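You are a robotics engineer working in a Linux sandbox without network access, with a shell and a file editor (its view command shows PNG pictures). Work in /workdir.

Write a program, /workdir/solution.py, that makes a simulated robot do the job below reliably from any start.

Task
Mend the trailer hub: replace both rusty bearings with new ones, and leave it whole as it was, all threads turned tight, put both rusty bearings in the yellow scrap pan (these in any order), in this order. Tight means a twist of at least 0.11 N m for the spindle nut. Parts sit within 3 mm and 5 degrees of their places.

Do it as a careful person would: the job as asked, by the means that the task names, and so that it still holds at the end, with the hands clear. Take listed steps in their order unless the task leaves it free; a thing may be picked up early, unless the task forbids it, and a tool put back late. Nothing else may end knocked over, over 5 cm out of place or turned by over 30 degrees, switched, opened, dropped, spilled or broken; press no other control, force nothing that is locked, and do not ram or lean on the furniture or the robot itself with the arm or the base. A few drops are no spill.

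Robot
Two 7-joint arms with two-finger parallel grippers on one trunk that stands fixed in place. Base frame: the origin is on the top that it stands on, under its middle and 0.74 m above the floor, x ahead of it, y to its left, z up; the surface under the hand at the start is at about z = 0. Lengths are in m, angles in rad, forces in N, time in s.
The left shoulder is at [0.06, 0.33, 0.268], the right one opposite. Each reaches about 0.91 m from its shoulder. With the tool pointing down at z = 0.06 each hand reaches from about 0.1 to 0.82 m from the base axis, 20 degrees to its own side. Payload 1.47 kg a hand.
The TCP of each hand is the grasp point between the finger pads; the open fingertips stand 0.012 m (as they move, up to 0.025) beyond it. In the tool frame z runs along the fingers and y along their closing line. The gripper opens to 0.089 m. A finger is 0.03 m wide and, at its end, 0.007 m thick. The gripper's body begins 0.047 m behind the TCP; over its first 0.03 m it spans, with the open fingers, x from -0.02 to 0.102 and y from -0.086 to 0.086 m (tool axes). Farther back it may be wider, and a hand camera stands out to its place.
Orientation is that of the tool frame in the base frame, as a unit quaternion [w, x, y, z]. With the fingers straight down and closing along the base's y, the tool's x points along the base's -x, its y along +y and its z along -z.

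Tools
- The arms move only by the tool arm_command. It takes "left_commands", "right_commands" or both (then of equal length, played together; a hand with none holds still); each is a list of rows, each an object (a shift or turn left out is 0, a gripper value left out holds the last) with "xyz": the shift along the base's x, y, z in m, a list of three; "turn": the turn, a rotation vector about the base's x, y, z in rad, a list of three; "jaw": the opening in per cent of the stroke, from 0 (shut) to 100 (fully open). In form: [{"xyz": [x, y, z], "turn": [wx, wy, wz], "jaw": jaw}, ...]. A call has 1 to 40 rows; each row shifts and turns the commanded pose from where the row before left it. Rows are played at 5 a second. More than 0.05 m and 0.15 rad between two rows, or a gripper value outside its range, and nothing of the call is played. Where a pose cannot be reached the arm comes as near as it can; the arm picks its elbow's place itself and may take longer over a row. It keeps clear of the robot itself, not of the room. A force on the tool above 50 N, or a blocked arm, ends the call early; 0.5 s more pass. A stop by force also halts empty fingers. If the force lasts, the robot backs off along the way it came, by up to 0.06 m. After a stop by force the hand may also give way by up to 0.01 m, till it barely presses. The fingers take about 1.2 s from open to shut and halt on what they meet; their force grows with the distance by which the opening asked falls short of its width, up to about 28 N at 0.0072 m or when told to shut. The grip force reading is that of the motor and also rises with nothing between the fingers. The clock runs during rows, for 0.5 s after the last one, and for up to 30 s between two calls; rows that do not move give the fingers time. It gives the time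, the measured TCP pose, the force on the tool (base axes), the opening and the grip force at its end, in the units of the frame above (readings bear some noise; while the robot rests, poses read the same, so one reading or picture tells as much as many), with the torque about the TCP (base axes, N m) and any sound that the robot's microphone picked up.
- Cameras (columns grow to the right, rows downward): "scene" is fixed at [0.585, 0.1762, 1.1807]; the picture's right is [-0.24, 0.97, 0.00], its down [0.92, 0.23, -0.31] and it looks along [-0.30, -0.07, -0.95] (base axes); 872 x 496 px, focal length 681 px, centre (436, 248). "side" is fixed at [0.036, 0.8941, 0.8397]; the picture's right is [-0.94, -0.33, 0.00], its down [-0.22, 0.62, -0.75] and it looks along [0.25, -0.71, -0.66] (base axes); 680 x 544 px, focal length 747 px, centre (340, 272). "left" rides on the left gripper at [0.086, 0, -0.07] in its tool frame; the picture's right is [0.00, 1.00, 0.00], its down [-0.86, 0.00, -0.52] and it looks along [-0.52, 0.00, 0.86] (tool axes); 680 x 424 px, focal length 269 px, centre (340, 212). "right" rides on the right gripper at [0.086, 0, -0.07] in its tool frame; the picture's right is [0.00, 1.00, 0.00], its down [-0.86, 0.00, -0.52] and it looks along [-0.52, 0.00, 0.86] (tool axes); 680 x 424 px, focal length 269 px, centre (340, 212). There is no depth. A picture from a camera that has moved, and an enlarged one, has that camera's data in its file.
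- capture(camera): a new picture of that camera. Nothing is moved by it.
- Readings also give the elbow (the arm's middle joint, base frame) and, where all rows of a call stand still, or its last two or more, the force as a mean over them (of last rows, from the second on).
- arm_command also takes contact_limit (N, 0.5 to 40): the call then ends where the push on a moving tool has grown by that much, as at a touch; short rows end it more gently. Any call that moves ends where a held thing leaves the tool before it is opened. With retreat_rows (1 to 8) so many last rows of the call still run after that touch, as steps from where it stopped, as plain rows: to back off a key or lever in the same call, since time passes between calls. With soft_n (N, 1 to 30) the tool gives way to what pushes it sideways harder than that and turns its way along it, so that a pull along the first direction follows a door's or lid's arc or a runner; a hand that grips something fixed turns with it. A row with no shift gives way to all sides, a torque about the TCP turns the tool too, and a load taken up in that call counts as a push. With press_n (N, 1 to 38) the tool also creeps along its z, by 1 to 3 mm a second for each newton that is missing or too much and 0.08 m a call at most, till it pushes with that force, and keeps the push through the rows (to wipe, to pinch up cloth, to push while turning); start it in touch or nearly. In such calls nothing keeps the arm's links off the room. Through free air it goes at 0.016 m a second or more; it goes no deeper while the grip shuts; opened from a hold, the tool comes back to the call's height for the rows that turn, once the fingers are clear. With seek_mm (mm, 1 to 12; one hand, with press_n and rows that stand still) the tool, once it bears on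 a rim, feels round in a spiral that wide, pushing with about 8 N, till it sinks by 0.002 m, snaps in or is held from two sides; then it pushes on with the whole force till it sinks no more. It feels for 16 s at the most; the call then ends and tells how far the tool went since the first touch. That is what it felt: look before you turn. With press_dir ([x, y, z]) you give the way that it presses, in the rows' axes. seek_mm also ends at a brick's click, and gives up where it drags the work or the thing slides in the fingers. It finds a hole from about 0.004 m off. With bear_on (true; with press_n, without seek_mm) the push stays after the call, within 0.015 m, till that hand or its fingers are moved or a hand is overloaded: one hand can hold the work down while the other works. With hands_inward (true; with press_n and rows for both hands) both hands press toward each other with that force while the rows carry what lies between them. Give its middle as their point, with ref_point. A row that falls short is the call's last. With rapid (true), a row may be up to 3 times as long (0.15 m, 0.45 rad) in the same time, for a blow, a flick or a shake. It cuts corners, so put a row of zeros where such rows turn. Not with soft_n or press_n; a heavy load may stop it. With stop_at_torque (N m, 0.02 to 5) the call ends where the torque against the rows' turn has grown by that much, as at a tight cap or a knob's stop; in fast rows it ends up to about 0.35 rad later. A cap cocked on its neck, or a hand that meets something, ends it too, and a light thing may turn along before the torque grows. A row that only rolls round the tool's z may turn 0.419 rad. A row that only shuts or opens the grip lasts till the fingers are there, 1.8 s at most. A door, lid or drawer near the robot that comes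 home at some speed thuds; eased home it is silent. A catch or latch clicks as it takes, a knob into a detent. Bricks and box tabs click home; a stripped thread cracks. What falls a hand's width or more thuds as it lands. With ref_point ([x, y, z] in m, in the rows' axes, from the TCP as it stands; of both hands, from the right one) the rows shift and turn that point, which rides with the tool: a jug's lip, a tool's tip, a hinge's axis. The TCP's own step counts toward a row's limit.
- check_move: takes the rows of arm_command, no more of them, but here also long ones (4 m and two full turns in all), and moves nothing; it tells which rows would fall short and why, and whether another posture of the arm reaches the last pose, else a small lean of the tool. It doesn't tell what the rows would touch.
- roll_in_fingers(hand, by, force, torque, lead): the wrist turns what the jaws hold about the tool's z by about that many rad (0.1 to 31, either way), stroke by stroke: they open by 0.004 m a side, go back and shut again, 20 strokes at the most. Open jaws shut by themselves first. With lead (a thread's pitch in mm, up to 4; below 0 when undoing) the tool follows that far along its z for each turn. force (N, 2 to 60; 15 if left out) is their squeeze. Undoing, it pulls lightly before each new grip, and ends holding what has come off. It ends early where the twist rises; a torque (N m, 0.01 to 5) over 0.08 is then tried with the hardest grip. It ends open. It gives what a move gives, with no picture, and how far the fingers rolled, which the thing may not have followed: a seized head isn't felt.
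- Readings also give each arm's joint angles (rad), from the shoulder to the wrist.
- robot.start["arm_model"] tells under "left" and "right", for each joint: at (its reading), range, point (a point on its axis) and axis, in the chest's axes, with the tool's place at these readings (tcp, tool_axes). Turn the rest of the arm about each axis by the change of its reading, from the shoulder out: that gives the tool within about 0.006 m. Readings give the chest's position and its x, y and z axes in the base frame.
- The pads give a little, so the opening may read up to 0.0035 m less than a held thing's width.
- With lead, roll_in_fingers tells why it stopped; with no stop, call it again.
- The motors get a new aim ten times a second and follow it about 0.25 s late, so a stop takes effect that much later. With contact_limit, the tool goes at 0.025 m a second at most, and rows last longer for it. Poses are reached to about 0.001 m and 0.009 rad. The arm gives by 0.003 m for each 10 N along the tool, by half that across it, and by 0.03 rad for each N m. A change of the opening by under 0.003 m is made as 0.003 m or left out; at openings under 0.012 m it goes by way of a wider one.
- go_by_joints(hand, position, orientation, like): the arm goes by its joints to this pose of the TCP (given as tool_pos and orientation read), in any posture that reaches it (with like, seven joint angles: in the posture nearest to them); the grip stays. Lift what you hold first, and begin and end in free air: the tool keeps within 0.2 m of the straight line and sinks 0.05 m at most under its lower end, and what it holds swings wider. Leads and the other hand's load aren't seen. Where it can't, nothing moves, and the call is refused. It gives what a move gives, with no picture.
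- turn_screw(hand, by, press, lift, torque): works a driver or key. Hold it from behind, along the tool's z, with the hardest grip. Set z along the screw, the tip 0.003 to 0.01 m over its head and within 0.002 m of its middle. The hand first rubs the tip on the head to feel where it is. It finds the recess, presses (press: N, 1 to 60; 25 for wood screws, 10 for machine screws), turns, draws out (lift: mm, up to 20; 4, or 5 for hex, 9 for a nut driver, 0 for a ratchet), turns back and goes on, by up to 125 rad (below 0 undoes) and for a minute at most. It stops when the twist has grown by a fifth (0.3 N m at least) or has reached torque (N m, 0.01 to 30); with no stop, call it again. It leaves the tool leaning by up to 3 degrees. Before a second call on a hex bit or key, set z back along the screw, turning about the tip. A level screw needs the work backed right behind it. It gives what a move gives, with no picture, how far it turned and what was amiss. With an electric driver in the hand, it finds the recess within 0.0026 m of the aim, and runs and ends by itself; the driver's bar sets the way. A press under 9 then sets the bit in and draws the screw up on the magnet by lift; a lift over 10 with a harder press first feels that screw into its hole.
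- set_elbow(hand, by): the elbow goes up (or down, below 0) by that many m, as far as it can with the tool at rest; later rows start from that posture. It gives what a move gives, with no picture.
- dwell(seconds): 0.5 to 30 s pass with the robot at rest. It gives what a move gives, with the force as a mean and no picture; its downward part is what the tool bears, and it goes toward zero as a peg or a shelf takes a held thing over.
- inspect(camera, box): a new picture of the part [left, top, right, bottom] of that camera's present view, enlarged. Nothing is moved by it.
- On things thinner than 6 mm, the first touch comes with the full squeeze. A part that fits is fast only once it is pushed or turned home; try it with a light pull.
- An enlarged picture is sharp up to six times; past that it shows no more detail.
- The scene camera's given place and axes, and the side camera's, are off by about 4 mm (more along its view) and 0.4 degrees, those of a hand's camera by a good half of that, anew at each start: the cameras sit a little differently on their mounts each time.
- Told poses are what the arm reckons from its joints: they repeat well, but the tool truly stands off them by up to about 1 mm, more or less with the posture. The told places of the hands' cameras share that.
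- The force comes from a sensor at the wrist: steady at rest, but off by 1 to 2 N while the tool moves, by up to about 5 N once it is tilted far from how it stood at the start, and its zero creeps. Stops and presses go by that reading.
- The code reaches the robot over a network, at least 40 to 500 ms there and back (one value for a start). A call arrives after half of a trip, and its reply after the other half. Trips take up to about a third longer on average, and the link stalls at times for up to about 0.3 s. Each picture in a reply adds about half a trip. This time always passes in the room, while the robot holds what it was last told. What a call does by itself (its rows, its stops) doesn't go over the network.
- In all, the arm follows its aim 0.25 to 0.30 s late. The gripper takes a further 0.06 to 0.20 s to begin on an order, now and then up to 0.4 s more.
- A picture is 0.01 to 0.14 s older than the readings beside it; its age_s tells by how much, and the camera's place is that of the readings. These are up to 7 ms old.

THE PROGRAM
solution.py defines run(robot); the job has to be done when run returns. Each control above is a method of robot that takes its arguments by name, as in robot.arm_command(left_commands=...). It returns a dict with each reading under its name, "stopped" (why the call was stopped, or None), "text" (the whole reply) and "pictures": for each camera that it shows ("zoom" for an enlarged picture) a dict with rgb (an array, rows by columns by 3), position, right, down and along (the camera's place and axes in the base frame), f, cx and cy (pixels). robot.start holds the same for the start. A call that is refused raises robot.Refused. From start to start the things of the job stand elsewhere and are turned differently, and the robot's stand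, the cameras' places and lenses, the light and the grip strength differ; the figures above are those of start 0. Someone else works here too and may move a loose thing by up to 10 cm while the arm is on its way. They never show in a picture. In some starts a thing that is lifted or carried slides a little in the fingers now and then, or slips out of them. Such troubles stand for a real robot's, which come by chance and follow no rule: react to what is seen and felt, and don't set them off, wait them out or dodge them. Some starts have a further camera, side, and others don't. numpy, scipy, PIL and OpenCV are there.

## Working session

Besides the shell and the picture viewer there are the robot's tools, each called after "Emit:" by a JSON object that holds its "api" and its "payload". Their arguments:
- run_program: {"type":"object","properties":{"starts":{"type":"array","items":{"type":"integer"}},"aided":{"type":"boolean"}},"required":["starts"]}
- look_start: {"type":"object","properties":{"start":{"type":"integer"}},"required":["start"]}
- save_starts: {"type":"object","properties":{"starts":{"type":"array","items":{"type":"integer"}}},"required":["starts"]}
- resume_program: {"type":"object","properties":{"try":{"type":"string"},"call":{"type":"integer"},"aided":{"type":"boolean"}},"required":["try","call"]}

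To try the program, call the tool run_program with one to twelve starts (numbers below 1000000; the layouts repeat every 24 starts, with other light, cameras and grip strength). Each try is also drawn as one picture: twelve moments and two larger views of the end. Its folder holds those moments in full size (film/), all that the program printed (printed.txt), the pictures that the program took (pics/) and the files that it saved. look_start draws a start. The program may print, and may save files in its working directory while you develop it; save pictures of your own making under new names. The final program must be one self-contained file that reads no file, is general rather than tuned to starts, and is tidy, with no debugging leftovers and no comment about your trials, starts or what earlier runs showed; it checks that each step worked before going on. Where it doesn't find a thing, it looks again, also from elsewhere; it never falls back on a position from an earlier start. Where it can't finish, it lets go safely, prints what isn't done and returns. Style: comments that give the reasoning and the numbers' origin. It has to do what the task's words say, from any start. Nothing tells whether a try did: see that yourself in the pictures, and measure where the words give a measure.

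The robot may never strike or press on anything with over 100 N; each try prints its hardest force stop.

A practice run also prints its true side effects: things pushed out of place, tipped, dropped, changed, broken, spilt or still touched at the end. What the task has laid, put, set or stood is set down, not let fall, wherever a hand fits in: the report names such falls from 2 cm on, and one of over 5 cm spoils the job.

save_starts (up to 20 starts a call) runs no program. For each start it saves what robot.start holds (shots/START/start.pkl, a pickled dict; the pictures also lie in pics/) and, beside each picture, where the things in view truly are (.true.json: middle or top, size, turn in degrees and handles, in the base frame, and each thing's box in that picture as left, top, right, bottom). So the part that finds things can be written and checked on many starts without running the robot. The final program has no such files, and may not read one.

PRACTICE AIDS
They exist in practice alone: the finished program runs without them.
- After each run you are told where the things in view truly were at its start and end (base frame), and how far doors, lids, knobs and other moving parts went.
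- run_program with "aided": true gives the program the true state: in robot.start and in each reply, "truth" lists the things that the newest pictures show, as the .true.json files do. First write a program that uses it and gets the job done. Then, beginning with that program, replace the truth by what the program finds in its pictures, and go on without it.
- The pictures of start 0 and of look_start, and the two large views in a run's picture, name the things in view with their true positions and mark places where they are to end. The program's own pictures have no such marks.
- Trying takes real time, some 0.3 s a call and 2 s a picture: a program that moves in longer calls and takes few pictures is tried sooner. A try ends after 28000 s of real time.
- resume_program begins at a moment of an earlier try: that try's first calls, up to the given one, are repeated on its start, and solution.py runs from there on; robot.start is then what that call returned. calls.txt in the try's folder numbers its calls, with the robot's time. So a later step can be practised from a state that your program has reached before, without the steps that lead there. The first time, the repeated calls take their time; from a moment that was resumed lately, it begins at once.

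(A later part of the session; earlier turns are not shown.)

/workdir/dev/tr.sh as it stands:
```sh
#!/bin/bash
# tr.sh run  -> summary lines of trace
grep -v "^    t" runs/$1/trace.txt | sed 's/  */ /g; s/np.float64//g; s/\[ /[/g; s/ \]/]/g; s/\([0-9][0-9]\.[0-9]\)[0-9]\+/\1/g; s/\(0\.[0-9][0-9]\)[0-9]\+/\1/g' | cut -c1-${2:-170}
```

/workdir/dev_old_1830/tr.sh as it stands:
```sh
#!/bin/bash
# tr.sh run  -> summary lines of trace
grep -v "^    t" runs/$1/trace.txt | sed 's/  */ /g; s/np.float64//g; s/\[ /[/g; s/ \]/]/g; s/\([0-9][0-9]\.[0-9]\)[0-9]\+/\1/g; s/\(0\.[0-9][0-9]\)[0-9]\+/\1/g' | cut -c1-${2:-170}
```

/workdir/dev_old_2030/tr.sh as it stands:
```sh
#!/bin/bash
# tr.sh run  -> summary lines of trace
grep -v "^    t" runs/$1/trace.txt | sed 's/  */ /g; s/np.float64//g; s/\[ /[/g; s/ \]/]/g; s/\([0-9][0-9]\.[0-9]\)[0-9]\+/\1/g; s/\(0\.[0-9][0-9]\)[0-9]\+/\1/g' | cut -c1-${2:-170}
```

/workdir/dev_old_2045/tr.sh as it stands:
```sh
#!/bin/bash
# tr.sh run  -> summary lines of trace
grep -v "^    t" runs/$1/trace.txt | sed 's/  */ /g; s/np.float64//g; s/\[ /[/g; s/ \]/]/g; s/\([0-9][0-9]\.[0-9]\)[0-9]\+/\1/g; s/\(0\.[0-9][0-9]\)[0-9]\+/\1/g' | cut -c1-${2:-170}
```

```bash
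cd /workdir; dev/tr.sh 033_start56 150 | sed -n '/DROP/,$p' | head -50; echo; dev/tr.sh 033_start48 150 | sed -n '/DROP spindle nut/,/STEP/p' | grep -v CHOSE | head -70
```

```text
DROP spacer [241.2 249.1 192.2]
TROUBLE dropped on purpose
 TRUTH brass spacer (0.24, 0.25, 0.10) -93.0 0
REVIEW new inner bearing [9. -4. 0.] 0.81
REVIEW new outer bearing [9. -4. 0.] 0.85
REVIEW dust cap [7. -2. 0.] 0.7
REVIEW spindle nut [8. -3. 0.] 0.54
REVIEW washer [7. -2. 0.] 0.84
REVIEW rusty outer bearing [7. -3. 0.] 0.84
REVIEW hub body [7. -2. 0.] 0.65
ON SPINDLE? spacer 0.94 0.11 102.0
STAND [241.7 249.6] 0.55 [('spacer', (102.0), 0.02, 0.9)]
ON SPINDLE? spacer 0.93 0.11 102.0
 CHOSE left [0.24 0.25 0.12] yaw 2.63 tilt 0.0 cost 0.64
 CHOSE left [0.35 0.24 0.05] yaw 2.64 tilt 0.0 cost 0.82
CONFIRM spacer [359.0 240.0 31.8] [-0.13 -0.03 -0.19] 0.91
 TRUTH brass spacer (0.35, 0.24, 0.03) -93.0 0
 TRUTH tote end (0.15, 0.32, -0.23) 0.0 0
STEP taking the rusty inner bearing off
STAND [241.5 249.4] 0.53 [('rusty inner bearing', (76.0), 0.02, 0.84)]
ON SPINDLE? rusty inner bearing 0.84 0.12 76.0
 CHOSE left [0.24 0.25 0.09] yaw 1.33 tilt 0.78 cost 1.22
 CHOSE left [0.23 -0.17 0.04] yaw 1.85 tilt 0.78 cost 2.21
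CONFIRM rusty inner bearing [241.2 -179.5 23.9] [0.40 1.444 -0.07] 0.94
 TRUTH rusty bearing (0.23, -0.18, 0.02) -59.0 0
 TRUTH axle stand (0.24, 0.25, 0.08) -90.0 0
 TRUTH side rail (0.08, -0.28, -0.30) -90.0 0
STEP fitting the new inner bearing
STAND [241.8 250.1] 0.47 []
 ABSENT new inner bearing 0.12 0.57
 CHOSE left [0.19 -0.04 0.04] yaw 1.83 tilt 0.78 cost 0.78
CONFIRM new inner bearing [203.8 -49.6 25.6] [3.031 -0.94 -0.39] 0.98
 CHOSE left [0.24 0.26 0.19] yaw 1.31 tilt 0.78 cost 1.23
TROUBLE the left hand fell short of its place
 TRUTH new blue bearing (0.21, 0.08, 0.07) -29.0 54
REVIEW new outer bearing [9. -4. 0.] 0.84
REVIEW dust cap [7. -2. 0.] 0.75
REVIEW spindle nut [8. -3. 0.] 0.55
REVIEW washer [8. -2. 0.] 0.82
REVIEW rusty outer bearing [7. -3. 0.] 0.85
REVIEW hub body [7. -2. 0.] 0.62
REVIEW spacer [8. -2. 0.] 0.75
REVIEW rusty inner bearing [6. -3. 0.] 0.88
STAND [241.7 249.8] 0.45 []
 CHOSE left [0.19 -0.04 0.04] yaw 2.36 tilt 0.78 cost 0.82
TROUBLE the fingers did not shut on the new inner bearing
 JOINTS left [0.1 0.68 0.40] [-1.408 -0.39 -0.03 1.929 -0.01 1.604 0.00]
REVIEW new outer bearing [9. -4. 0.] 0.85
REVIEW dust cap [7. -2. 0.] 0.69
REVIEW spindle nut [8. -3. 0.] 0.54
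```

```bash
cd /workdir; n=$(grep -n "STEP fitting the new inner" runs/033_start56/trace.txt | head -1 | cut -d: -f1); sed -n "$((n)),$((n+60))p" runs/033_start56/trace.txt | grep -v REVIEW | sed 's/  */ /g' | cut -c1-330
```

```text
STEP fitting the new inner bearing
 t851/1373 l n40 d[115.4 628.1 266.9] w0.93 -> [353.7 455.5 348.4] hd2.90 F[-1.7 0.4 -0.5] T0.04 w56.0 j[ 1.4 -1.5 -0.7 2.1 -0.9 2.1 0.4] 
 t854/1375 l n9 d[ 26.4 143.6 51.9] w0.24 -> [380.3 597.9 400.3] hd3.14 F[-2. 0.6 -0.2] T0.0 w56.0 j[ 1.4 -1.2 -0.8 1.6 -1.1 2.3 0.2] 
 t860/1379 l n25 d[-138.8 -348.4 -191.2] w-0.42 -> [241.3 249.9 208.3] hd2.73 F[-1.4 0.7 -0.3] T0.0 w56.0 j[ 1.5 -1.5 -0.7 2.8 -0.7 1.8 0.9] 
 t861/1379 l n1 d[ 0.2 -0.4 -8.3] w0.00 [8] -> [241.7 250.2 200.9] hd2.73 F[-1.7 0.5 -0.6] T0.01 w56.0 j[ 1.5 -1.5 -0.7 2.8 -0.7 1.7 0.9] 
STAND [241.826 250.129] 0.47 []
 ABSENT new inner bearing 0.12 0.57
 CHOSE left [ 0.199 -0.04 0.046] yaw 1.83 tilt 0.78 cost 0.78
 t867/1385 l n19 d[ -48.9 -268.7 -72.8] w-0.81 -> [192.1 -19.2 127.4] hd1.82 F[-1.4 0.6 -0.7] T0.14 w56.0 j[ 2.2 -1.4 -1.5 3. -2.1 0.8 1. ] 
 t869/1386 l n5 d[ 0.7 0.7 -43.5] w0.00 [8] -> [192.7 -18.3 83.9] hd1.83 F[-1.7 0.8 -0.4] T0.15 w56.0 j[ 2.2 -1.4 -1.7 2.9 -2.4 0.8 1. ] 
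 t870/1387 l n1 d[0 0 0] w0.00 56.0 -> [193. -18.2 84.2] hd1.83 F[-1.6 0.8 -0.4] T0.15 w56.0 j[ 2.2 -1.4 -1.7 2.9 -2.4 0.8 1. ] 
CONFIRM new inner bearing [203.872 -49.607 25.61 ] [ 3.031 -0.942 -0.39 ] 0.98
 t873/1390 l n5 d[ 2.8 -1.3 -15.7] w0.01 [8] -> [196. -19.7 68.8] hd1.83 F[-1.6 0.5 -0.5] T0.16 w56.0 j[ 2.3 -1.4 -1.8 2.9 -2.4 0.8 1.1] 
 t876/1391 l n11 d[ 5.6 -21.3 -22.8] w0.00 [6] -> [201.3 -40.3 45. ] hd1.83 F[-1.6 0.6 -0.5] T0.16 w56.0 j[ 2.4 -1.4 -1.9 2.8 -2.5 0.9 1.1] 
 t877/1392 l n3 d[0 0 0] w0.00 -> [201.4 -40.1 45.1] hd1.83 F[-1.5 0.6 -0.4] T0.16 w56.0 j[ 2.4 -1.4 -1.9 2.8 -2.5 0.9 1.1] 
 t879/1395 l n1 d[0 0 0] w0.00 0.0 -> [201.3 -40.1 45.1] hd1.83 F[-1.5 0.8 -0.3] T0.16 w40.0 j[ 2.4 -1.4 -1.9 2.8 -2.5 0.9 1.1] 
 t880/1397 l n3 d[0 0 0] w0.00 -> [201.3 -40.1 45.1] hd1.83 F[-1.5 0.6 -0.2] T0.15 w40.0 j[ 2.4 -1.4 -1.9 2.8 -2.5 0.9 1.1] 
 CHOSE left [0.244 0.26 0.198] yaw 1.31 tilt 0.78 cost 1.23
 t884/1403 l n13 d[ 17.7 123.4 80.6] w-0.22 -> [218.7 83. 126. ] hd1.62 F[-1.6 0.6 -1.4] T0.17 w40.0 j[ 1.4 -1.3 -1.6 3.2 -1.4 0.6 -0.2] 
 t886/1405 l n3 d[ 5.1 35.3 28.3] w-0.06 56.0 -> [218.9 82.9 126. ] hd1.62 F[-1.6 0.6 -0.7] T0.17 w56.3 j[ 1.4 -1.3 -1.6 3.2 -1.4 0.6 -0.2] ["left hand out of reach, approached as far as the arm can: row 1 (row 1: the arm would meet the robot's body; short by 0.013 m and 0.017 rad)"]
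TROUBLE the left hand fell short of its place
 TRUTH new blue bearing (0.219, 0.08, 0.076) -29.0 54
 t894/1411 l n34 d[161.1 517.1 274. ] w1.38 -> [379.8 600.7 398.6] hd-3.14 F[-1.4 0.8 -0.2] T0.01 w56.3 j[ 1.1 -0.9 -1. 1.7 -0.8 2. 0. ] 
 t904/1425 l n25 d[-138. -350.6 -189.6] w-0.41 -> [241.2 251.2 209.2] hd2.72 F[-1.6 0.7 -0.3] T0.01 w56.3 j[ 1.1 -1.2 -0.5 2.8 -0.5 1.5 0.5] 
 t906/1426 l n1 d[ 0.6 -1.1 -9.2] w0.00 [8] -> [241.9 250.2 200.1] hd2.72 F[-1.6 0.6 -0.2] T0.02 w56.3 j[ 1.1 -1.2 -0.5 2.8 -0.5 1.5 0.5] 
STAND [241.795 249.822] 0.45 []
 CHOSE left [ 0.198 -0.043 0.046] yaw 2.36 tilt 0.78 cost 0.82
 t912/1430 l n20 d[ -60.1 -277.7 -72.8] w-0.33 -> [181.6 -28.8 127.1] hd2.36 F[-1.3 0.7 -0.6] T0.05 w56.3 j[ 0.1 -0.8 1.1 2.9 -1. -0.3 1.7] 
 t914/1432 l n5 d[ 0.2 1.3 -43.6] w0.00 [8] -> [181.7 -27.2 83.9] hd2.36 F[-1.7 0.7 -0.2] T0.08 w56.3 j[-0.1 -1. 1.5 2.9 -0.9 -0.6 1.8] 
 t915/1432 l n1 d[0 0 0] w0.00 56.0 -> [181.6 -27.2 84.1] hd2.36 F[-1.6 0.8 -0.4] T0.07 w56.3 j[-0.1 -1. 1.5 2.9 -0.9 -0.6 1.8] 
 t917/1433 l n5 d[ 0.2 -0.3 -15.6] w-0.00 [8] -> [181.4 -27.7 68.5] hd2.36 F[-1.5 0.8 -0.4] T0.06 w56.3 j[-0.2 -1.1 1.6 2.9 -0.8 -0.7 1.8] 
 t920/1435 l n11 d[ 16.2 -15.6 -22.5] w0.00 [6] -> [197.8 -43.1 47.1] hd2.36 F[-1.6 0.7 -0.4] T0.07 w56.3 j[-0.3 -1.2 1.7 2.9 -0.7 -0.8 1.8] 
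 t921/1436 l n3 d[0 0 0] w0.00 -> [197.7 -43.1 47.3] hd2.36 F[-1.7 0.7 -0.4] T0.08 w56.3 j[-0.3 -1.2 1.7 2.9 -0.7 -0.8 1.8] 
 t923/1437 l n1 d[0 0 0] w0.00 0.0 -> [197.8 -43.4 46.6] hd2.35 F[-1.7 0.6 -0.5] T0.09 w0.0 j[-0.3 -1.2 1.7 2.9 -0.7 -0.8 1.8] 
 t925/1438 l n3 d[0 0 0] w0.00 -> [197.9 -43.3 46.6] hd2.35 F[-1.7 0.5 -0.5] T0.1 w0.0 j[-0.3 -1.2 1.7 2.9 -0.7 -0.8 1.8] 
 t926/1439 l n1 d[0 0 0] w0.00 56.0 -> [197.9 -43.1 46.3] hd2.35 F[-1.6 0.6 -0.3] T0.09 w56.3 j[-0.3 -1.2 1.7 2.9 -0.7 -0.8 1.8] 
TROUBLE the fingers did not shut on the new inner bearing
 t936/1444 l n40 d[158.1 558.5 316.5] w0.61 -> [356.4 514.9 363.1] hd3.03 F[-1.5 0.6 -0.6] T0.01 w56.3 j[-0.8 0.1 0.1 1.6 -3.1 -1.5 2.4] 
 t938/1445 l n6 d[24. 84.6 37.2] w0.10 -> [372.8 570.9 393.7] hd3.10 F[-1.4 0.8 -0.6] T0.01 w56.3 j[-0.6 0.3 -0.2 1.2 -3.1 -1.7 2.4] ['left hand out of reach, approached as far as the arm can: row 4 (row 4: joint 5, 6 at its end (1 is at the shoulder); short by 0.014 m and 0.017 rad)']
 t942/1447 l n18 d[-272.8 109.1 6.3] w1.48 -> [ 98.6 679.9 399.8] hd-1.70 F[-1.9 0.9 -0.5] T0.0 w56.3 j[-0.7 0.2 -1. 1.4 -3. -1.6 3. ] 
 JOINTS left [0.1 0.681 0.401] [-1.408 -0.391 -0.035 1.929 -0.014 1.604 0.002]
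 t954/1453 l n18 d[279.6 -80.7 -0.5] w-1.44 -> [379.1 598.9 400.3] hd-3.14 F[-1.6 0.6 -0.5] T0.01 w56.3 j[-0.9 -0.2 0.2 1.7 0. 1.6 -0.7] 
 t964/1466 l n25 d[-137.3 -349.1 -191.2] w-0.42 -> [243. 249.3 208.7] hd2.72 F[-1.6 0.7 -0.5] T0.01 w56.3 j[-0.4 -1.3 0.6 2.8 0.6 1.6 -0.6] 
 t965/1467 l n1 d[-1.2 0.5 -8.7] w0.00 [8] -> [241.4 249.5 200.5] hd2.72 F[-1.5 1. -0.5] T0.01 w56.3 j[-0.4 -1.3 0.6 2.8 0.6 1.5 -0.6] 
STAND [241.062 249.795] 0.41 []
```

```bash
cd /workdir; dev/tr.sh 033_start48 150 | grep -E "DROP|TROUBLE|EXAM|SIGHT|NEWC|TRUTH spindle nut|STEP" | head -90
```

```text
STEP finding the hub, the board and the pan
STEP finding the new inner bearing
 SIGHTING new inner bearing False [232.1 201.3 32.7] 0.38 0.59
EXAMINED new inner bearing [232.1 201.3 32.7] [227.0 196.8 26.0] tilt 0.00 score 0.72 rust 0.0
STEP finding the new outer bearing
 SIGHTING new outer bearing False [232.5 201.4 33.1] 0.36 0.59
 SIGHTING new outer bearing False [240.0 202.1 51.5] 0.34 0.53
EXAMINED new outer bearing [240.0 202.1 51.5] [226.9 197.2 25.8] tilt 0.01 score 0.72 rust 0.0
 SIGHTING new outer bearing False [232.6 201.7 26.2] 0.01 0.5
 SIGHTING new outer bearing False [241.4 203.7 50.3] 0.18 0.5
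 SIGHTING new outer bearing False [241.5 203.8 50.1] 0.17 0.49
 SIGHTING new outer bearing False [372.3 225.7 37.4] 1.6 0.32
 SIGHTING new outer bearing False [239.7 225.8 37.1] 1.61 0.28
 SIGHTING new outer bearing False [241.6 203.4 50.2] 0.14 0.57
 SIGHTING new outer bearing False [241.5 203.4 50.0] 0.14 0.57
 SIGHTING new outer bearing False [239.5 202.1 52.0] 0.4 0.53
 SIGHTING new outer bearing False [217.8 225.8 36.8] 1.54 0.33
 SIGHTING new outer bearing False [240.4 225.8 37.0] 1.54 0.32
 SIGHTING new outer bearing False [314.7 -183.2 23.9] 0.0 0.56
EXAMINED new outer bearing [314.7 -183.2 23.9] [307.1 -185.5 24.5] tilt 0.00 score 0.81 rust 0.0
STEP noting how the table looks
STEP taking the dust cap off
DROP dust cap [239.7 166.0 100.5]
TROUBLE dropped on purpose
 TRUTH spindle nut (0.24, 0.35, 0.15) -90.0 0
EXAMINED dust cap [239.7 166.0 60.] [240.2 165.5 51.4] tilt 2.528 score 0.01 rust 0.0
 NEWCOMERS [[222.5 645.5 25.]
EXAMINED dust cap [428.1 395.2 25.] [421.2 390.2 30.0] tilt 1.565 score 0.61 rust 1.0
STEP taking the spindle nut off
 TRUTH spindle nut (0.23, 0.11, 0.02) -44.0 0
STEP taking the washer off
DROP washer [266.0 231.7 116.5]
TROUBLE dropped on purpose
EXAMINED washer [241.4 350.5 155.] [245.6 352.3 136.6] tilt 0.25 score 0.23 rust 0.39
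 NEWCOMERS [[15.2 237.2 25.]
EXAMINED washer [266.8 258.9 25.] [261.3 256.8 25.1] tilt 0.40 score 0.78 rust 0.0
STEP taking the rusty outer bearing off
DROP rusty outer bearing [241.6 286.5 173.8]
TROUBLE dropped on purpose
EXAMINED rusty outer bearing [241.6 286.5 94.] [260.7 299.6 111.8] tilt 1.327 score 0.08 rust 0.0
 NEWCOMERS [[45.4 -309.4 25.]
EXAMINED rusty outer bearing [223.2 242.6 25.] [216.7 213.5 31.5] tilt 0.61 score -0.05 rust 0.0
EXAMINED rusty outer bearing [265.0 238.8 25.] [246.2 219.3 54.2] tilt 1.296 score 0.01 rust 0.0
EXAMINED rusty outer bearing [302.5 152.5 25.] [298.2 149.2 25.8] tilt 0.00 score 0.82 rust 1.0
STEP taking the hub body off
STEP taking the spacer off
STEP taking the rusty inner bearing off
STEP fitting the new inner bearing
STEP fitting the spacer
STEP fitting the hub body
DROP hub body [225.5 104.8 101.8]
TROUBLE dropped on purpose
 TRUTH spindle nut (0.24, 0.12, 0.02) -48.0 0
EXAMINED spindle nut [240.5 118.8 24.5] [240.1 124.2 25.9] tilt 0.02 score 0.28 rust 0.0
 NEWCOMERS [[24.3 -429.4 25.]
EXAMINED spindle nut [245.1 137.9 25.] [240.1 124.1 25.2] tilt 0.00 score 0.26 rust 0.0
EXAMINED spindle nut [218.1 63.4 25.] [227.3 45.3 32.0] tilt 1.419 score 0.05 rust 0.0
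EXAMINED spindle nut [102.9 83.1 25.] [72.5 67.4 40.1] tilt 1.488 score -0.2 rust 0.0
EXAMINED spindle nut [258.1 263.2 25.] [233.3 282.2 28.1] tilt 0.67 score -0.12 rust 0.0
 SIGHTING spindle nut False [311.5 92.7 41.8] 0.93 0.32
 SIGHTING spindle nut False [311.0 89.3 37.7] 0.58 0.29
 SIGHTING spindle nut False [310.7 89.1 36.9] 0.56 0.28
 SIGHTING spindle nut False [356.0 29.3 47.9] 0.28 0.29
 SIGHTING spindle nut False [357.8 26.0 49.2] 0.25 0.27
 SIGHTING spindle nut False [217.8 68.5 29.8] 0.39 0.27
 SIGHTING spindle nut False [215.2 71.6 33.5] 1.17 0.25
 SIGHTING spindle nut False [352.0 28.6 46.8] 0.4 0.36
 SIGHTING spindle nut False [353.2 28.5 46.8] 0.27 0.32
 SIGHTING spindle nut False [200.6 -223.2 32.1] 1.26 0.28
 SIGHTING spindle nut False [326.7 -201.8 35.3] 1.48 0.25
 SIGHTING spindle nut False [210.4 227.2 32.3] 1.55 0.34
 SIGHTING spindle nut False [210.4 227.2 32.3] 1.59 0.34
 SIGHTING spindle nut False [240.7 289.3 43.7] 1.2 0.34
 SIGHTING spindle nut True [194.2 273.8 42.2] 1.29 0.47
EXAMINED spindle nut [194.2 273.8 42.2] [204.3 261.5 38.6] tilt 1.451 score 0.07 rust 0.0
 SIGHTING spindle nut True [212.5 56.4 33.9] 1.51 0.27
 SIGHTING spindle nut True [212.5 56.4 33.9] 1.64 0.27
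 SIGHTING spindle nut True [221.2 48.8 30.6] 0.47 0.27
 SIGHTING spindle nut True [195.3 274.5 42.1] 1.39 0.26
 SIGHTING spindle nut True [195.3 274.5 42.1] 1.75 0.26
 SIGHTING spindle nut False [352.3 28.3 48.1] 0.4 0.39
EXAMINED spindle nut [352.3 28.3 48.1] [343.2 20.4 37.6] tilt 0.36 score 0.22 rust 0.56
 SIGHTING spindle nut False [354.4 29.1 54.6] 0.48 0.36
 SIGHTING spindle nut False [352.3 30.5 54.6] 0.6 0.33
 SIGHTING spindle nut False [388.7 -223.3 33.7] 1.26 0.29
 SIGHTING spindle nut False [620.5 424.5 16.1] 1.65 0.35
 SIGHTING spindle nut False [620.0 424.9 14.2] 1.49 0.33
 SIGHTING spindle nut False [381.2 227.0 32.0] 1.55 0.25
 SIGHTING spindle nut False [22.6 -28.1 16.7] 1.09 0.27
 SIGHTING spindle nut False [210.4 227.2 32.1] 1.55 0.36
```

```bash
cd /workdir; n=$(grep -n "TROUBLE the left hand met" runs/033_start57/trace.txt | head -1 | cut -d: -f1); sed -n "$((n-12)),$((n+3))p" runs/033_start57/trace.txt | sed 's/  */ /g' | cut -c1-330; echo; n=$(grep -n "TROUBLE the dust cap does not go" runs/033_start64/trace.txt | head -1 | cut -d: -f1); sed -n "$((n-14)),$((n+30))p" runs/033_start64/trace.txt | sed 's/  */ /g' | cut -c1-200 | grep -v REVIEW; grep -hE "SANK dust|HOLD dust" runs/033_start64/trace.txt
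```

```text
STEP fitting the new inner bearing
 t782/1196 l n39 d[127.9 585.1 316.4] w0.70 -> [381.5 599.5 400.6] hd3.14 F[0.1 0.2 0.3] T0.02 w56.0 j[ 1.3 -1.1 -0.9 1.6 -1. 2.1 0.1] 
 t788/1199 l n23 d[-141.5 -300.9 -190.6] w-0.17 -> [239.1 300. 210.7] hd2.97 F[0.1 0.6 0.6] T0.02 w56.0 j[ 1.1 -1.5 -0.6 2.8 -0.6 1.7 0.8] 
 t789/1200 l n2 d[ 0.9 -1.4 -10.7] w0.00 [8] -> [240.5 297.9 200.3] hd2.97 F[0.2 0.5 0.2] T0.03 w56.0 j[ 1.1 -1.4 -0.6 2.8 -0.6 1.7 0.8] 
STAND [239.818 299.27 ] 0.42 []
 ABSENT new inner bearing 0.13 0.53
 CHOSE left [0.209 0.052 0.046] yaw 1.31 tilt 0.78 cost 0.92
 t794/1204 l n18 d[ -25.8 -224.4 -72.5] w-1.50 -> [214.5 73.9 127.9] hd1.30 F[-0.5 -1.9 -0.4] T0.03 w56.0 j[ 1.6 -1.7 -1.7 3. -1.3 1. -0.5] 
 t797/1206 l n5 d[ 0.2 -0.4 -44. ] w0.00 [8] -> [215.1 74.1 83. ] hd1.30 F[-0.9 -2.1 -0.2] T0.06 w56.0 j[ 1.5 -1.7 -1.9 3. -1.5 0.9 -0.6] 
 t798/1206 l n1 d[0 0 0] w0.00 56.0 -> [215. 74.1 83.2] hd1.30 F[-0.9 -2.1 -0.3] T0.05 w56.0 j[ 1.5 -1.7 -1.9 3. -1.5 0.9 -0.6] 
CONFIRM new inner bearing [205.943 45.132 25.533] [-0.584 1.788 -0.467] 0.96
 t800/1210 l n4 d[ -0.9 1.2 -14.8] w0.00 [8] -> [215.5 74.3 72.2] hd1.30 F[-0.9 -2.1 -0.5] T0.05 w56.0 j[ 1.5 -1.6 -2. 3. -1.6 0.9 -0.6] ['the left forearm leant on something, up to 39 N', 'hardest press of base, trunk or arm so far: 34 N', 'stops so far: 1', 'stopped in row 4 (left hand): the arm was blocked (forearm on somethi
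TROUBLE the left hand met something
 t809/1216 l n39 d[164.5 525.7 327.8] w1.66 -> [380.7 598.8 398.9] hd-3.14 F[0.1 0.2 0.3] T0.02 w56.0 j[ 1.1 -0.9 -1. 1.7 -0.8 1.9 0. ] ['hardest press of base, trunk or arm so far: 34 N', 'stops so far: 1']
REVIEW new inner bearing [-2. -6. 0.] 0.84
REVIEW new outer bearing [-2. -3. 0.] 0.92

 TRUTH thrust washer (0.24, 0.252, 0.14) -95.0 0
 TRUTH spindle nut (0.24, 0.252, 0.15) -124.0 0
 TRUTH dust cap (0.241, 0.25, 0.202) 16.0 0
 TRUTH axle stand (0.24, 0.252, 0.085) -90.0 0
 t2011/2991 l n4 d[ 0.1 0.2 -10.9] w0.00 [8] -> [241.8 249.8 202.2] hd2.88 F[-0.1 0.1 0.8] T-0.03 w58.3 j[ 0.6 -1.1 -0.2 2.9 -0.2 1.3 0.3] ['hardest press of base, trunk or arm so far: 58 N', 'stops s
 t2012/2992 l n1 d[0.1 0. 0.3] w0.00 [10] -> [241.8 249.7 202.3] hd2.88 F[-0.2 0.1 0.9] T-0.02 w58.3 j[ 0.6 -1.1 -0.2 2.9 -0.2 1.3 0.3] ['hardest press of base, trunk or arm so far: 58 N', 'stops so f
 t2013/2993 l n1 d[0.1 0.1 0.3] w0.00 [10] -> [242.1 249.8 202.3] hd2.89 F[0. 0.1 0.9] T-0.02 w58.3 j[ 0.6 -1.1 -0.2 2.9 -0.2 1.3 0.3] ['hardest press of base, trunk or arm so far: 58 N', 'stops so fa
 t2014/2993 l n1 d[-0. 0. 0.3] w-0.00 [10] -> [242.3 249.7 203.6] hd2.88 F[0. 0.3 0.9] T-0.02 w58.3 j[ 0.6 -1.1 -0.2 2.9 -0.2 1.3 0.3] ['hardest press of base, trunk or arm so far: 58 N', 'stops so fa
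 t2015/2995 l n3 d[0 0 0] w0.00 -> [242.3 249.7 203.5] hd2.88 F[0. 0.3 0.9] T-0.02 w58.3 j[ 0.6 -1.1 -0.2 2.9 -0.2 1.3 0.3] ['hardest press of base, trunk or arm so far: 58 N', 'stops so far: 2']
 t2020/3001 l n25 d[ 0. 0. -48.7] w0.00 [4] -> [242.3 250.2 163.5] hd2.88 F[-0.6 0.2 1.8] T-0.01 w58.3 j[ 0.6 -1. -0.2 3. -0.2 1.2 0.3] ['hardest press of base, trunk or arm so far: 58 N', 'stops so f
 t2022/3004 l n4 d[ 0. 0. -1.] w0.00 -> [242.4 250.2 163.4] hd2.88 F[-0.7 0.1 3.9] T-0.01 w58.3 j[ 0.6 -1. -0.2 3. -0.2 1.2 0.3] ['hardest press of base, trunk or arm so far: 58 N', 'stops so far: 2']
 t2023/3008 l n4 d[ 0. 0. -1.] w0.00 -> [242.6 250.1 163.4] hd2.88 F[-1.5 0.3 6.1] T0.02 w58.3 j[ 0.6 -1. -0.2 3. -0.2 1.2 0.3] ['hardest press of base, trunk or arm so far: 58 N', 'stops so far: 2']
SANK dust cap True 7.6
 t2026/3012 l n10 d[ 0. 0. 36.4] w0.00 [10] -> [241.9 250.4 196.9] hd2.88 F[-0.2 0.3 0.7] T-0.04 w58.3 j[ 0.6 -1.1 -0.2 2.9 -0.2 1.3 0.3] ['hardest press of base, trunk or arm so far: 58 N', 'stops so
TROUBLE the dust cap does not go down to its seat
 TRUTH dust cap (0.241, 0.25, 0.185) 16.0 0
 CHOSE left [0.34 0.019 0.054] yaw 2.88 tilt 0.0 cost 0.57
 t2032/3019 l n20 d[ 97.8 -231. -100.1] w0.00 -> [340.2 18.9 97.6] hd2.88 F[-0.1 0.2 1.1] T-0.03 w58.3 j[ 0.8 0. 0. 2.4 -0. 0.7 0.6] ['hardest press of base, trunk or arm so far: 58 N', 'stops so far:
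 t2034/3020 l n3 d[ -0.5 0.5 -28.8] w0.00 [8] -> [339.1 20.2 68.5] hd2.88 F[-0.1 0.1 1. ] T-0.03 w58.3 j[ 0.8 0.1 0. 2.4 -0. 0.6 0.6] ['hardest press of base, trunk or arm so far: 58 N', 'stops so far
 t2035/3022 l n3 d[0 0 0] w0.00 -> [339.1 20.1 68.7] hd2.88 F[0. 0.2 0.8] T-0.02 w58.3 j[ 0.8 0.1 0. 2.4 -0. 0.6 0.6] ['hardest press of base, trunk or arm so far: 58 N', 'stops so far: 2']
 t2038/3025 l n13 d[ 0. 0. -24.9] w0.00 [4] -> [339.5 19.7 53.7] hd2.88 F[-0.1 0.1 1.6] T-0.02 w58.3 j[ 0.8 0.1 0. 2.4 -0. 0.6 0.6] ['hardest press of base, trunk or arm so far: 58 N', 'stops so far: 
 t2039/3029 l n4 d[ 0. 0. -1.] w0.00 -> [339.7 19.5 53.6] hd2.88 F[-0.1 0.7 3.8] T-0.03 w58.3 j[ 0.8 0.1 0. 2.4 -0. 0.6 0.6] ['hardest press of base, trunk or arm so far: 58 N', 'stops so far: 2']
 t2041/3033 l n4 d[ 0. 0. -1.] w0.00 -> [340.2 19.3 53.8] hd2.88 F[-0.4 -0.5 4.6] T-0.03 w58.3 j[ 0.8 0.1 0. 2.4 -0. 0.6 0.6] ['hardest press of base, trunk or arm so far: 58 N', 'stops so far: 2']
 t2042/3036 l n4 d[ 0. 0. -1.] w0.00 -> [340.3 19.2 53.8] hd2.88 F[ 0.9 -0.2 6.5] T-0.05 w58.3 j[ 0.8 0.1 0. 2.4 -0. 0.6 0.6] ['hardest press of base, trunk or arm so far: 58 N', 'stops so far: 2']
 t2044/3040 l n4 d[ 0.1 -0.1 1.3] w0.00 -> [340.5 19.2 53.8] hd2.88 F[-0.1 0.3 5.5] T0.0 w58.3 j[ 0.8 0.1 0. 2.4 -0. 0.6 0.6] ['hardest press of base, trunk or arm so far: 58 N', 'stops so far: 2']
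 t2045/3044 l n4 d[-0. 0. 1.] w0.00 -> [339.2 19.6 53.6] hd2.88 F[0.4 0.3 3.9] T-0.01 w58.3 j[ 0.8 0.1 0. 2.4 -0. 0.6 0.6] ['hardest press of base, trunk or arm so far: 58 N', 'stops so far: 2']
 t2047/3047 l n4 d[0.1 0. 0.5] w0.00 -> [339. 19.6 53.7] hd2.88 F[-0.4 0.4 1.6] T-0.03 w58.3 j[ 0.8 0.1 0. 2.4 -0. 0.6 0.6] ['hardest press of base, trunk or arm so far: 58 N', 'stops so far: 2']
 t2048/3049 l n1 d[0 0 0] w0.00 73.7 -> [339. 19.6 53.6] hd2.88 F[-0.1 0.3 1.1] T-0.02 w73.2 j[ 0.8 0.1 0. 2.4 -0. 0.6 0.6] ['hardest press of base, trunk or arm so far: 58 N', 'stops so far: 2']
 t2051/3050 l n11 d[ 0. 0. 54.] w0.00 [8] -> [339.4 19.5 107.3] hd2.88 F[-0.2 0.4 1.1] T-0.03 w73.2 j[ 0.8 0. 0. 2.4 -0. 0.7 0.6] ['hardest press of base, trunk or arm so far: 58 N', 'stops so far: 2'
CONFIRM dust cap [339.37 19.891 42.37 ] [0.442 0.179 0.37 ] 0.62
 CHOSE left [0.339 0.02 0.131] yaw 2.09 tilt 0.0 cost 0.0
 t2055/3054 l n11 d[-0. 0.4 24.1] w-0.78 -> [339.4 20.6 131.5] hd2.10 F[0. 0.3 0.9] T-0.02 w73.2 j[ 0.8 -0. 0. 2.4 -0. 0.8 -0.2] ['hardest press of base, trunk or arm so far: 58 N', 'stops so far: 2']
 CHOSE left [0.339 0.02 0.131] yaw -2.62 tilt 0.0 cost 0.19
 t2060/3057 l n17 d[-0. -0.7 -0.1] w1.57 -> [339.2 18.9 131.1] hd-2.62 F[0. 0.4 1. ] T-0.02 w73.2 j[ 0.7 -0. 0.1 2.4 0. 0.8 1.4] ['hardest press of base, trunk or arm so far: 58 N', 'stops so far: 2']
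EXAMINED dust cap [339.37 19.891 42. ] [339.186 19.636 42.065] tilt 0.004 score 0.73 rust 0.92
 t2085/3085 l n36 d[ 40.8 581.1 268.9] w-0.52 -> [378.6 599.9 399. ] hd3.14 F[0. 0.2 1.1] T-0.02 w73.2 j[ 0.6 -0.4 -1. 1.7 -0.4 1.7 -0.4] ['hardest press of base, trunk or arm so far: 58 N', 'stops so
 t2092/3091 l n25 d[-136.6 -349.9 -186.6] w-0.41 -> [242.2 250.5 211.3] hd2.73 F[0.3 0.3 1.1] T-0.03 w73.2 j[ 0.6 -1.1 -0.2 2.8 -0.2 1.4 0.2] ['hardest press of base, trunk or arm so far: 58 N', 'stop
 t2093/3092 l n1 d[-0.2 -0.5 -7.8] w0.00 [8] -> [242.7 249.4 203.8] hd2.73 F[0.1 0.3 0.9] T-0.02 w73.2 j[ 0.6 -1.1 -0.2 2.9 -0.2 1.3 0.2] ['hardest press of base, trunk or arm so far: 58 N', 'stops so
STAND [241.137 252.05 ] 0.46 [('spindle nut', np.float64(151.0), 1.5, 0.6)]
 ABSENT dust cap 0.12 0.48
 CHOSE left [0.339 0.02 0.053] yaw 2.36 tilt 0.0 cost 0.0
 t2101/3101 l n18 d[ 96.5 -229.8 -89.2] w-0.37 -> [339.5 19.7 114.8] hd2.36 F[0.2 0.2 1.2] T-0.02 w73.2 j[ 0.9 -0. -0.1 2.4 0. 0.7 0.1] ['hardest press of base, trunk or arm so far: 58 N', 'stops so f
HOLD dust cap [-0.147  0.697  0.378] 0.61 tilt 0.002 at [240.357 248.516 187.523]
HOLD dust cap [-0.502 -0.057  0.426] 0.61 tilt 0.0 at [241.838 249.848 201.898]
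SANK dust cap True 7.6
HOLD dust cap [-0.372 -0.442  0.247] 0.56 tilt -0.0 at [240.843 252.521 201.563]
SANK dust cap True 1.0
```

```bash
cd /workdir; for s in 55 58 64 67 69 57; do echo == $s; dev/tr.sh 033_start$s 130 | grep -E "DROP|TROUBLE the|EXAM" | tail -n +3; done; grep -c "JOINTS" runs/033*/trace.txt;  grep -c "out of reach" runs/033*/trace.txt
```

```text
== 55
TROUBLE the rusty outer bearing left the fingers
EXAMINED rusty outer bearing [220.6 -80.7 26.] [221.1 -85.0 26.2] tilt 0.01 score 0.8 rust 0.89
DROP spacer [298.4 24.4 107.8]
EXAMINED spacer [298.4 24.4 34.] [289.2 60.3 35.2] tilt 0.00 score 0.73 rust 0.04
TROUBLE the new inner bearing left the fingers
EXAMINED new inner bearing [201.9 -168.2 24.] [205.2 -165.0 24.4] tilt 0.01 score 0.74 rust 0.0
TROUBLE the new inner bearing left the fingers
EXAMINED new inner bearing [205.5 -163.8 24.] [207.1 -164.7 24.6] tilt 0.00 score 0.77 rust 0.0
DROP spacer [258.9 176.5 140.2]
EXAMINED spacer [258.9 176.5 42.] [270.7 149.2 31.0] tilt 0.01 score 0.79 rust 0.03
DROP rusty inner bearing [412.5 -224.4 68.4]
EXAMINED rusty inner bearing [412.5 -224.4 9.] [420.7 -201.6 19.4] tilt 0.99 score -0.05 rust 0.0
EXAMINED rusty inner bearing [369.1 -199.5 25.] [357.2 -199.1 24.8] tilt 0.00 score 0.84 rust 1.0
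TROUBLE the rusty inner bearing left the fingers
EXAMINED rusty inner bearing [370.4 -204.5 24.] [356.5 -198.5 25.0] tilt 0.00 score 0.86 rust 1.0
== 58
EXAMINED new outer bearing [305.3 -322.4 24.0] [303.9 -315.6 24.3] tilt 0.00 score 0.85 rust 0.0
DROP spacer [238.8 6.263 108.3]
EXAMINED spacer [238.8 6.263 34.] [263.8 -21.4 24.3] tilt 1.128 score -0.47 rust 0.0
EXAMINED spacer [208.0 -41.3 25.] [205.5 -34.3 33.5] tilt 1.567 score 0.79 rust 0.04
EXAMINED spacer [238.9 -80.9 34.] [238.7 -80.4 34.4] tilt 0.00 score 0.86 rust 0.0
DROP new outer bearing [306.9 -317.3 67.4]
EXAMINED new outer bearing [306.9 -317.3 24.] [305.2 -314.9 24.3] tilt 0.00 score 0.82 rust 0.0
DROP new outer bearing [252.3 156.2 158.6]
EXAMINED new outer bearing [252.3 156.2 24.] [254.9 118.1 25.8] tilt 0.01 score 0.75 rust 0.0
DROP washer [243.8 199.5 177.4]
EXAMINED washer [243.8 199.5 88.] [243.7 172.7 83.6] tilt 1.371 score -0.05 rust 0.0
EXAMINED washer [256.1 171.8 25.] [252.2 175.8 29.8] tilt 0.00 score 0.74 rust 0.0
== 64
EXAMINED new outer bearing [301.1 -220.0 31.6] [292.8 -221.5 24.4] tilt 0.00 score 0.76 rust 0.0
DROP dust cap [251.4 96.3 122.1]
EXAMINED dust cap [251.4 96.3 42.] [237.0 70.8 47.5] tilt 2.598 score 0.01 rust 0.0
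EXAMINED dust cap [268.0 160.4 25.] [252.5 152.9 51.7] tilt 1.169 score 0.55 rust 1.0
EXAMINED dust cap [239.0 -19.6 42.] [244.4 8.431 50.9] tilt 1.105 score 0.11 rust 0.3
EXAMINED dust cap [267.7 66.5 25.] [250.4 70.2 28.6] tilt 0.1 score -0.71 rust 0.0
EXAMINED dust cap [225.8 496.3 25.] [242.3 486.5 38.3] tilt 0.68 score -0.01 rust 0.0
EXAMINED dust cap [262.3 -3.05 42.5] [255.7 -6.515 42.3] tilt 3.13 score 0.6 rust 1.0
DROP spacer [267.6 247.1 191.7]
DROP hub body [293.8 158.4 158.9]
EXAMINED hub body [293.8 158.4 52.] [309.0 131.6 46.6] tilt 0.09 score 0.49 rust 0.0
EXAMINED dust cap [304.3 -39.4 42.] [303.2 -35.5 46.5] tilt 1.564 score 0.52 rust 0.96
EXAMINED dust cap [299.3 -20.0 42.] [300.3 -19.7 42.1] tilt 0.00 score 0.75 rust 0.93
TROUBLE the dust cap does not go down to its seat
EXAMINED dust cap [339.3 19.8 42.] [339.1 19.6 42.0] tilt 0.00 score 0.73 rust 0.92
== 67
DROP hub body [235.7 205.9 201.8]
EXAMINED hub body [235.7 205.9 119.] [225.7 188.8 140.9] tilt 1.246 score 0.05 rust 0.0
EXAMINED hub body [229.6 133.1 25.] [227.2 129.3 47.7] tilt 0.08 score 0.53 rust 0.0
DROP hub body [233.7 191.5 201.0]
EXAMINED hub body [233.7 191.5 58.] [229.0 148.4 50.2] tilt 0.19 score 0.48 rust 0.0
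== 69
EXAMINED new outer bearing [276.9 -269.4 24.0] [281.8 -266.0 24.5] tilt 0.00 score 0.81 rust 0.0
DROP dust cap [273.0 172.2 182.1]
EXAMINED dust cap [273.0 172.2 50.] [274.2 173.7 71.1] tilt 2.972 score 0.03 rust 0.0
EXAMINED dust cap [105.0 297.6 25.] [85.7 294.5 32.0] tilt 1.283 score 0.03 rust 0.0
EXAMINED dust cap [282.9 -48.7 25.] [281.5 -44.2 42.5] tilt 0.03 score 0.74 rust 0.89
DROP spacer [292.7 245.8 192.6]
EXAMINED spacer [292.7 245.8 42.] [273.9 236.6 61.7] tilt 0.54 score 0.13 rust 0.12
EXAMINED spacer [265.5 178.0 25.] [279.5 177.0 37.6] tilt 0.31 score -0.08 rust 0.0
EXAMINED spacer [194.5 189.9 25.] [209.5 181.9 34.5] tilt 0.16 score -0.16 rust 0.0
EXAMINED spacer [201.0 153.4 25.] [197.3 142.9 32.4] tilt 0.83 score -0.08 rust 0.0
EXAMINED spacer [410.0 165.2 25.] [415.6 169.3 18.0] tilt 1.566 score 0.63 rust 0.1
EXAMINED spacer [360.0 198.8 32.] [362.2 192.5 31.6] tilt 0.00 score 0.79 rust 0.0
== 57
DROP washer [251.7 127.1 95.9]
EXAMINED washer [251.7 127.1 20.] [249.9 157.4 19.9] tilt 0.04 score 0.71 rust 0.0
TROUBLE the left hand met something
runs/033_start48/trace.txt:3
runs/033_start49/trace.txt:0
runs/033_start50/trace.txt:1
runs/033_start55/trace.txt:1
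runs/033_start56/trace.txt:1
runs/033_start57/trace.txt:0
runs/033_start58/trace.txt:1
runs/033_start60/trace.txt:0
runs/033_start62/trace.txt:0
runs/033_start64/trace.txt:0
runs/033_start67/trace.txt:2
runs/033_start69/trace.txt:1
runs/033_start48/trace.txt:1
runs/033_start49/trace.txt:0
runs/033_start50/trace.txt:1
runs/033_start55/trace.txt:1
runs/033_start56/trace.txt:3
runs/033_start57/trace.txt:0
runs/033_start58/trace.txt:2
runs/033_start60/trace.txt:0
runs/033_start62/trace.txt:0
runs/033_start64/trace.txt:0
runs/033_start67/trace.txt:1
runs/033_start69/trace.txt:1
```

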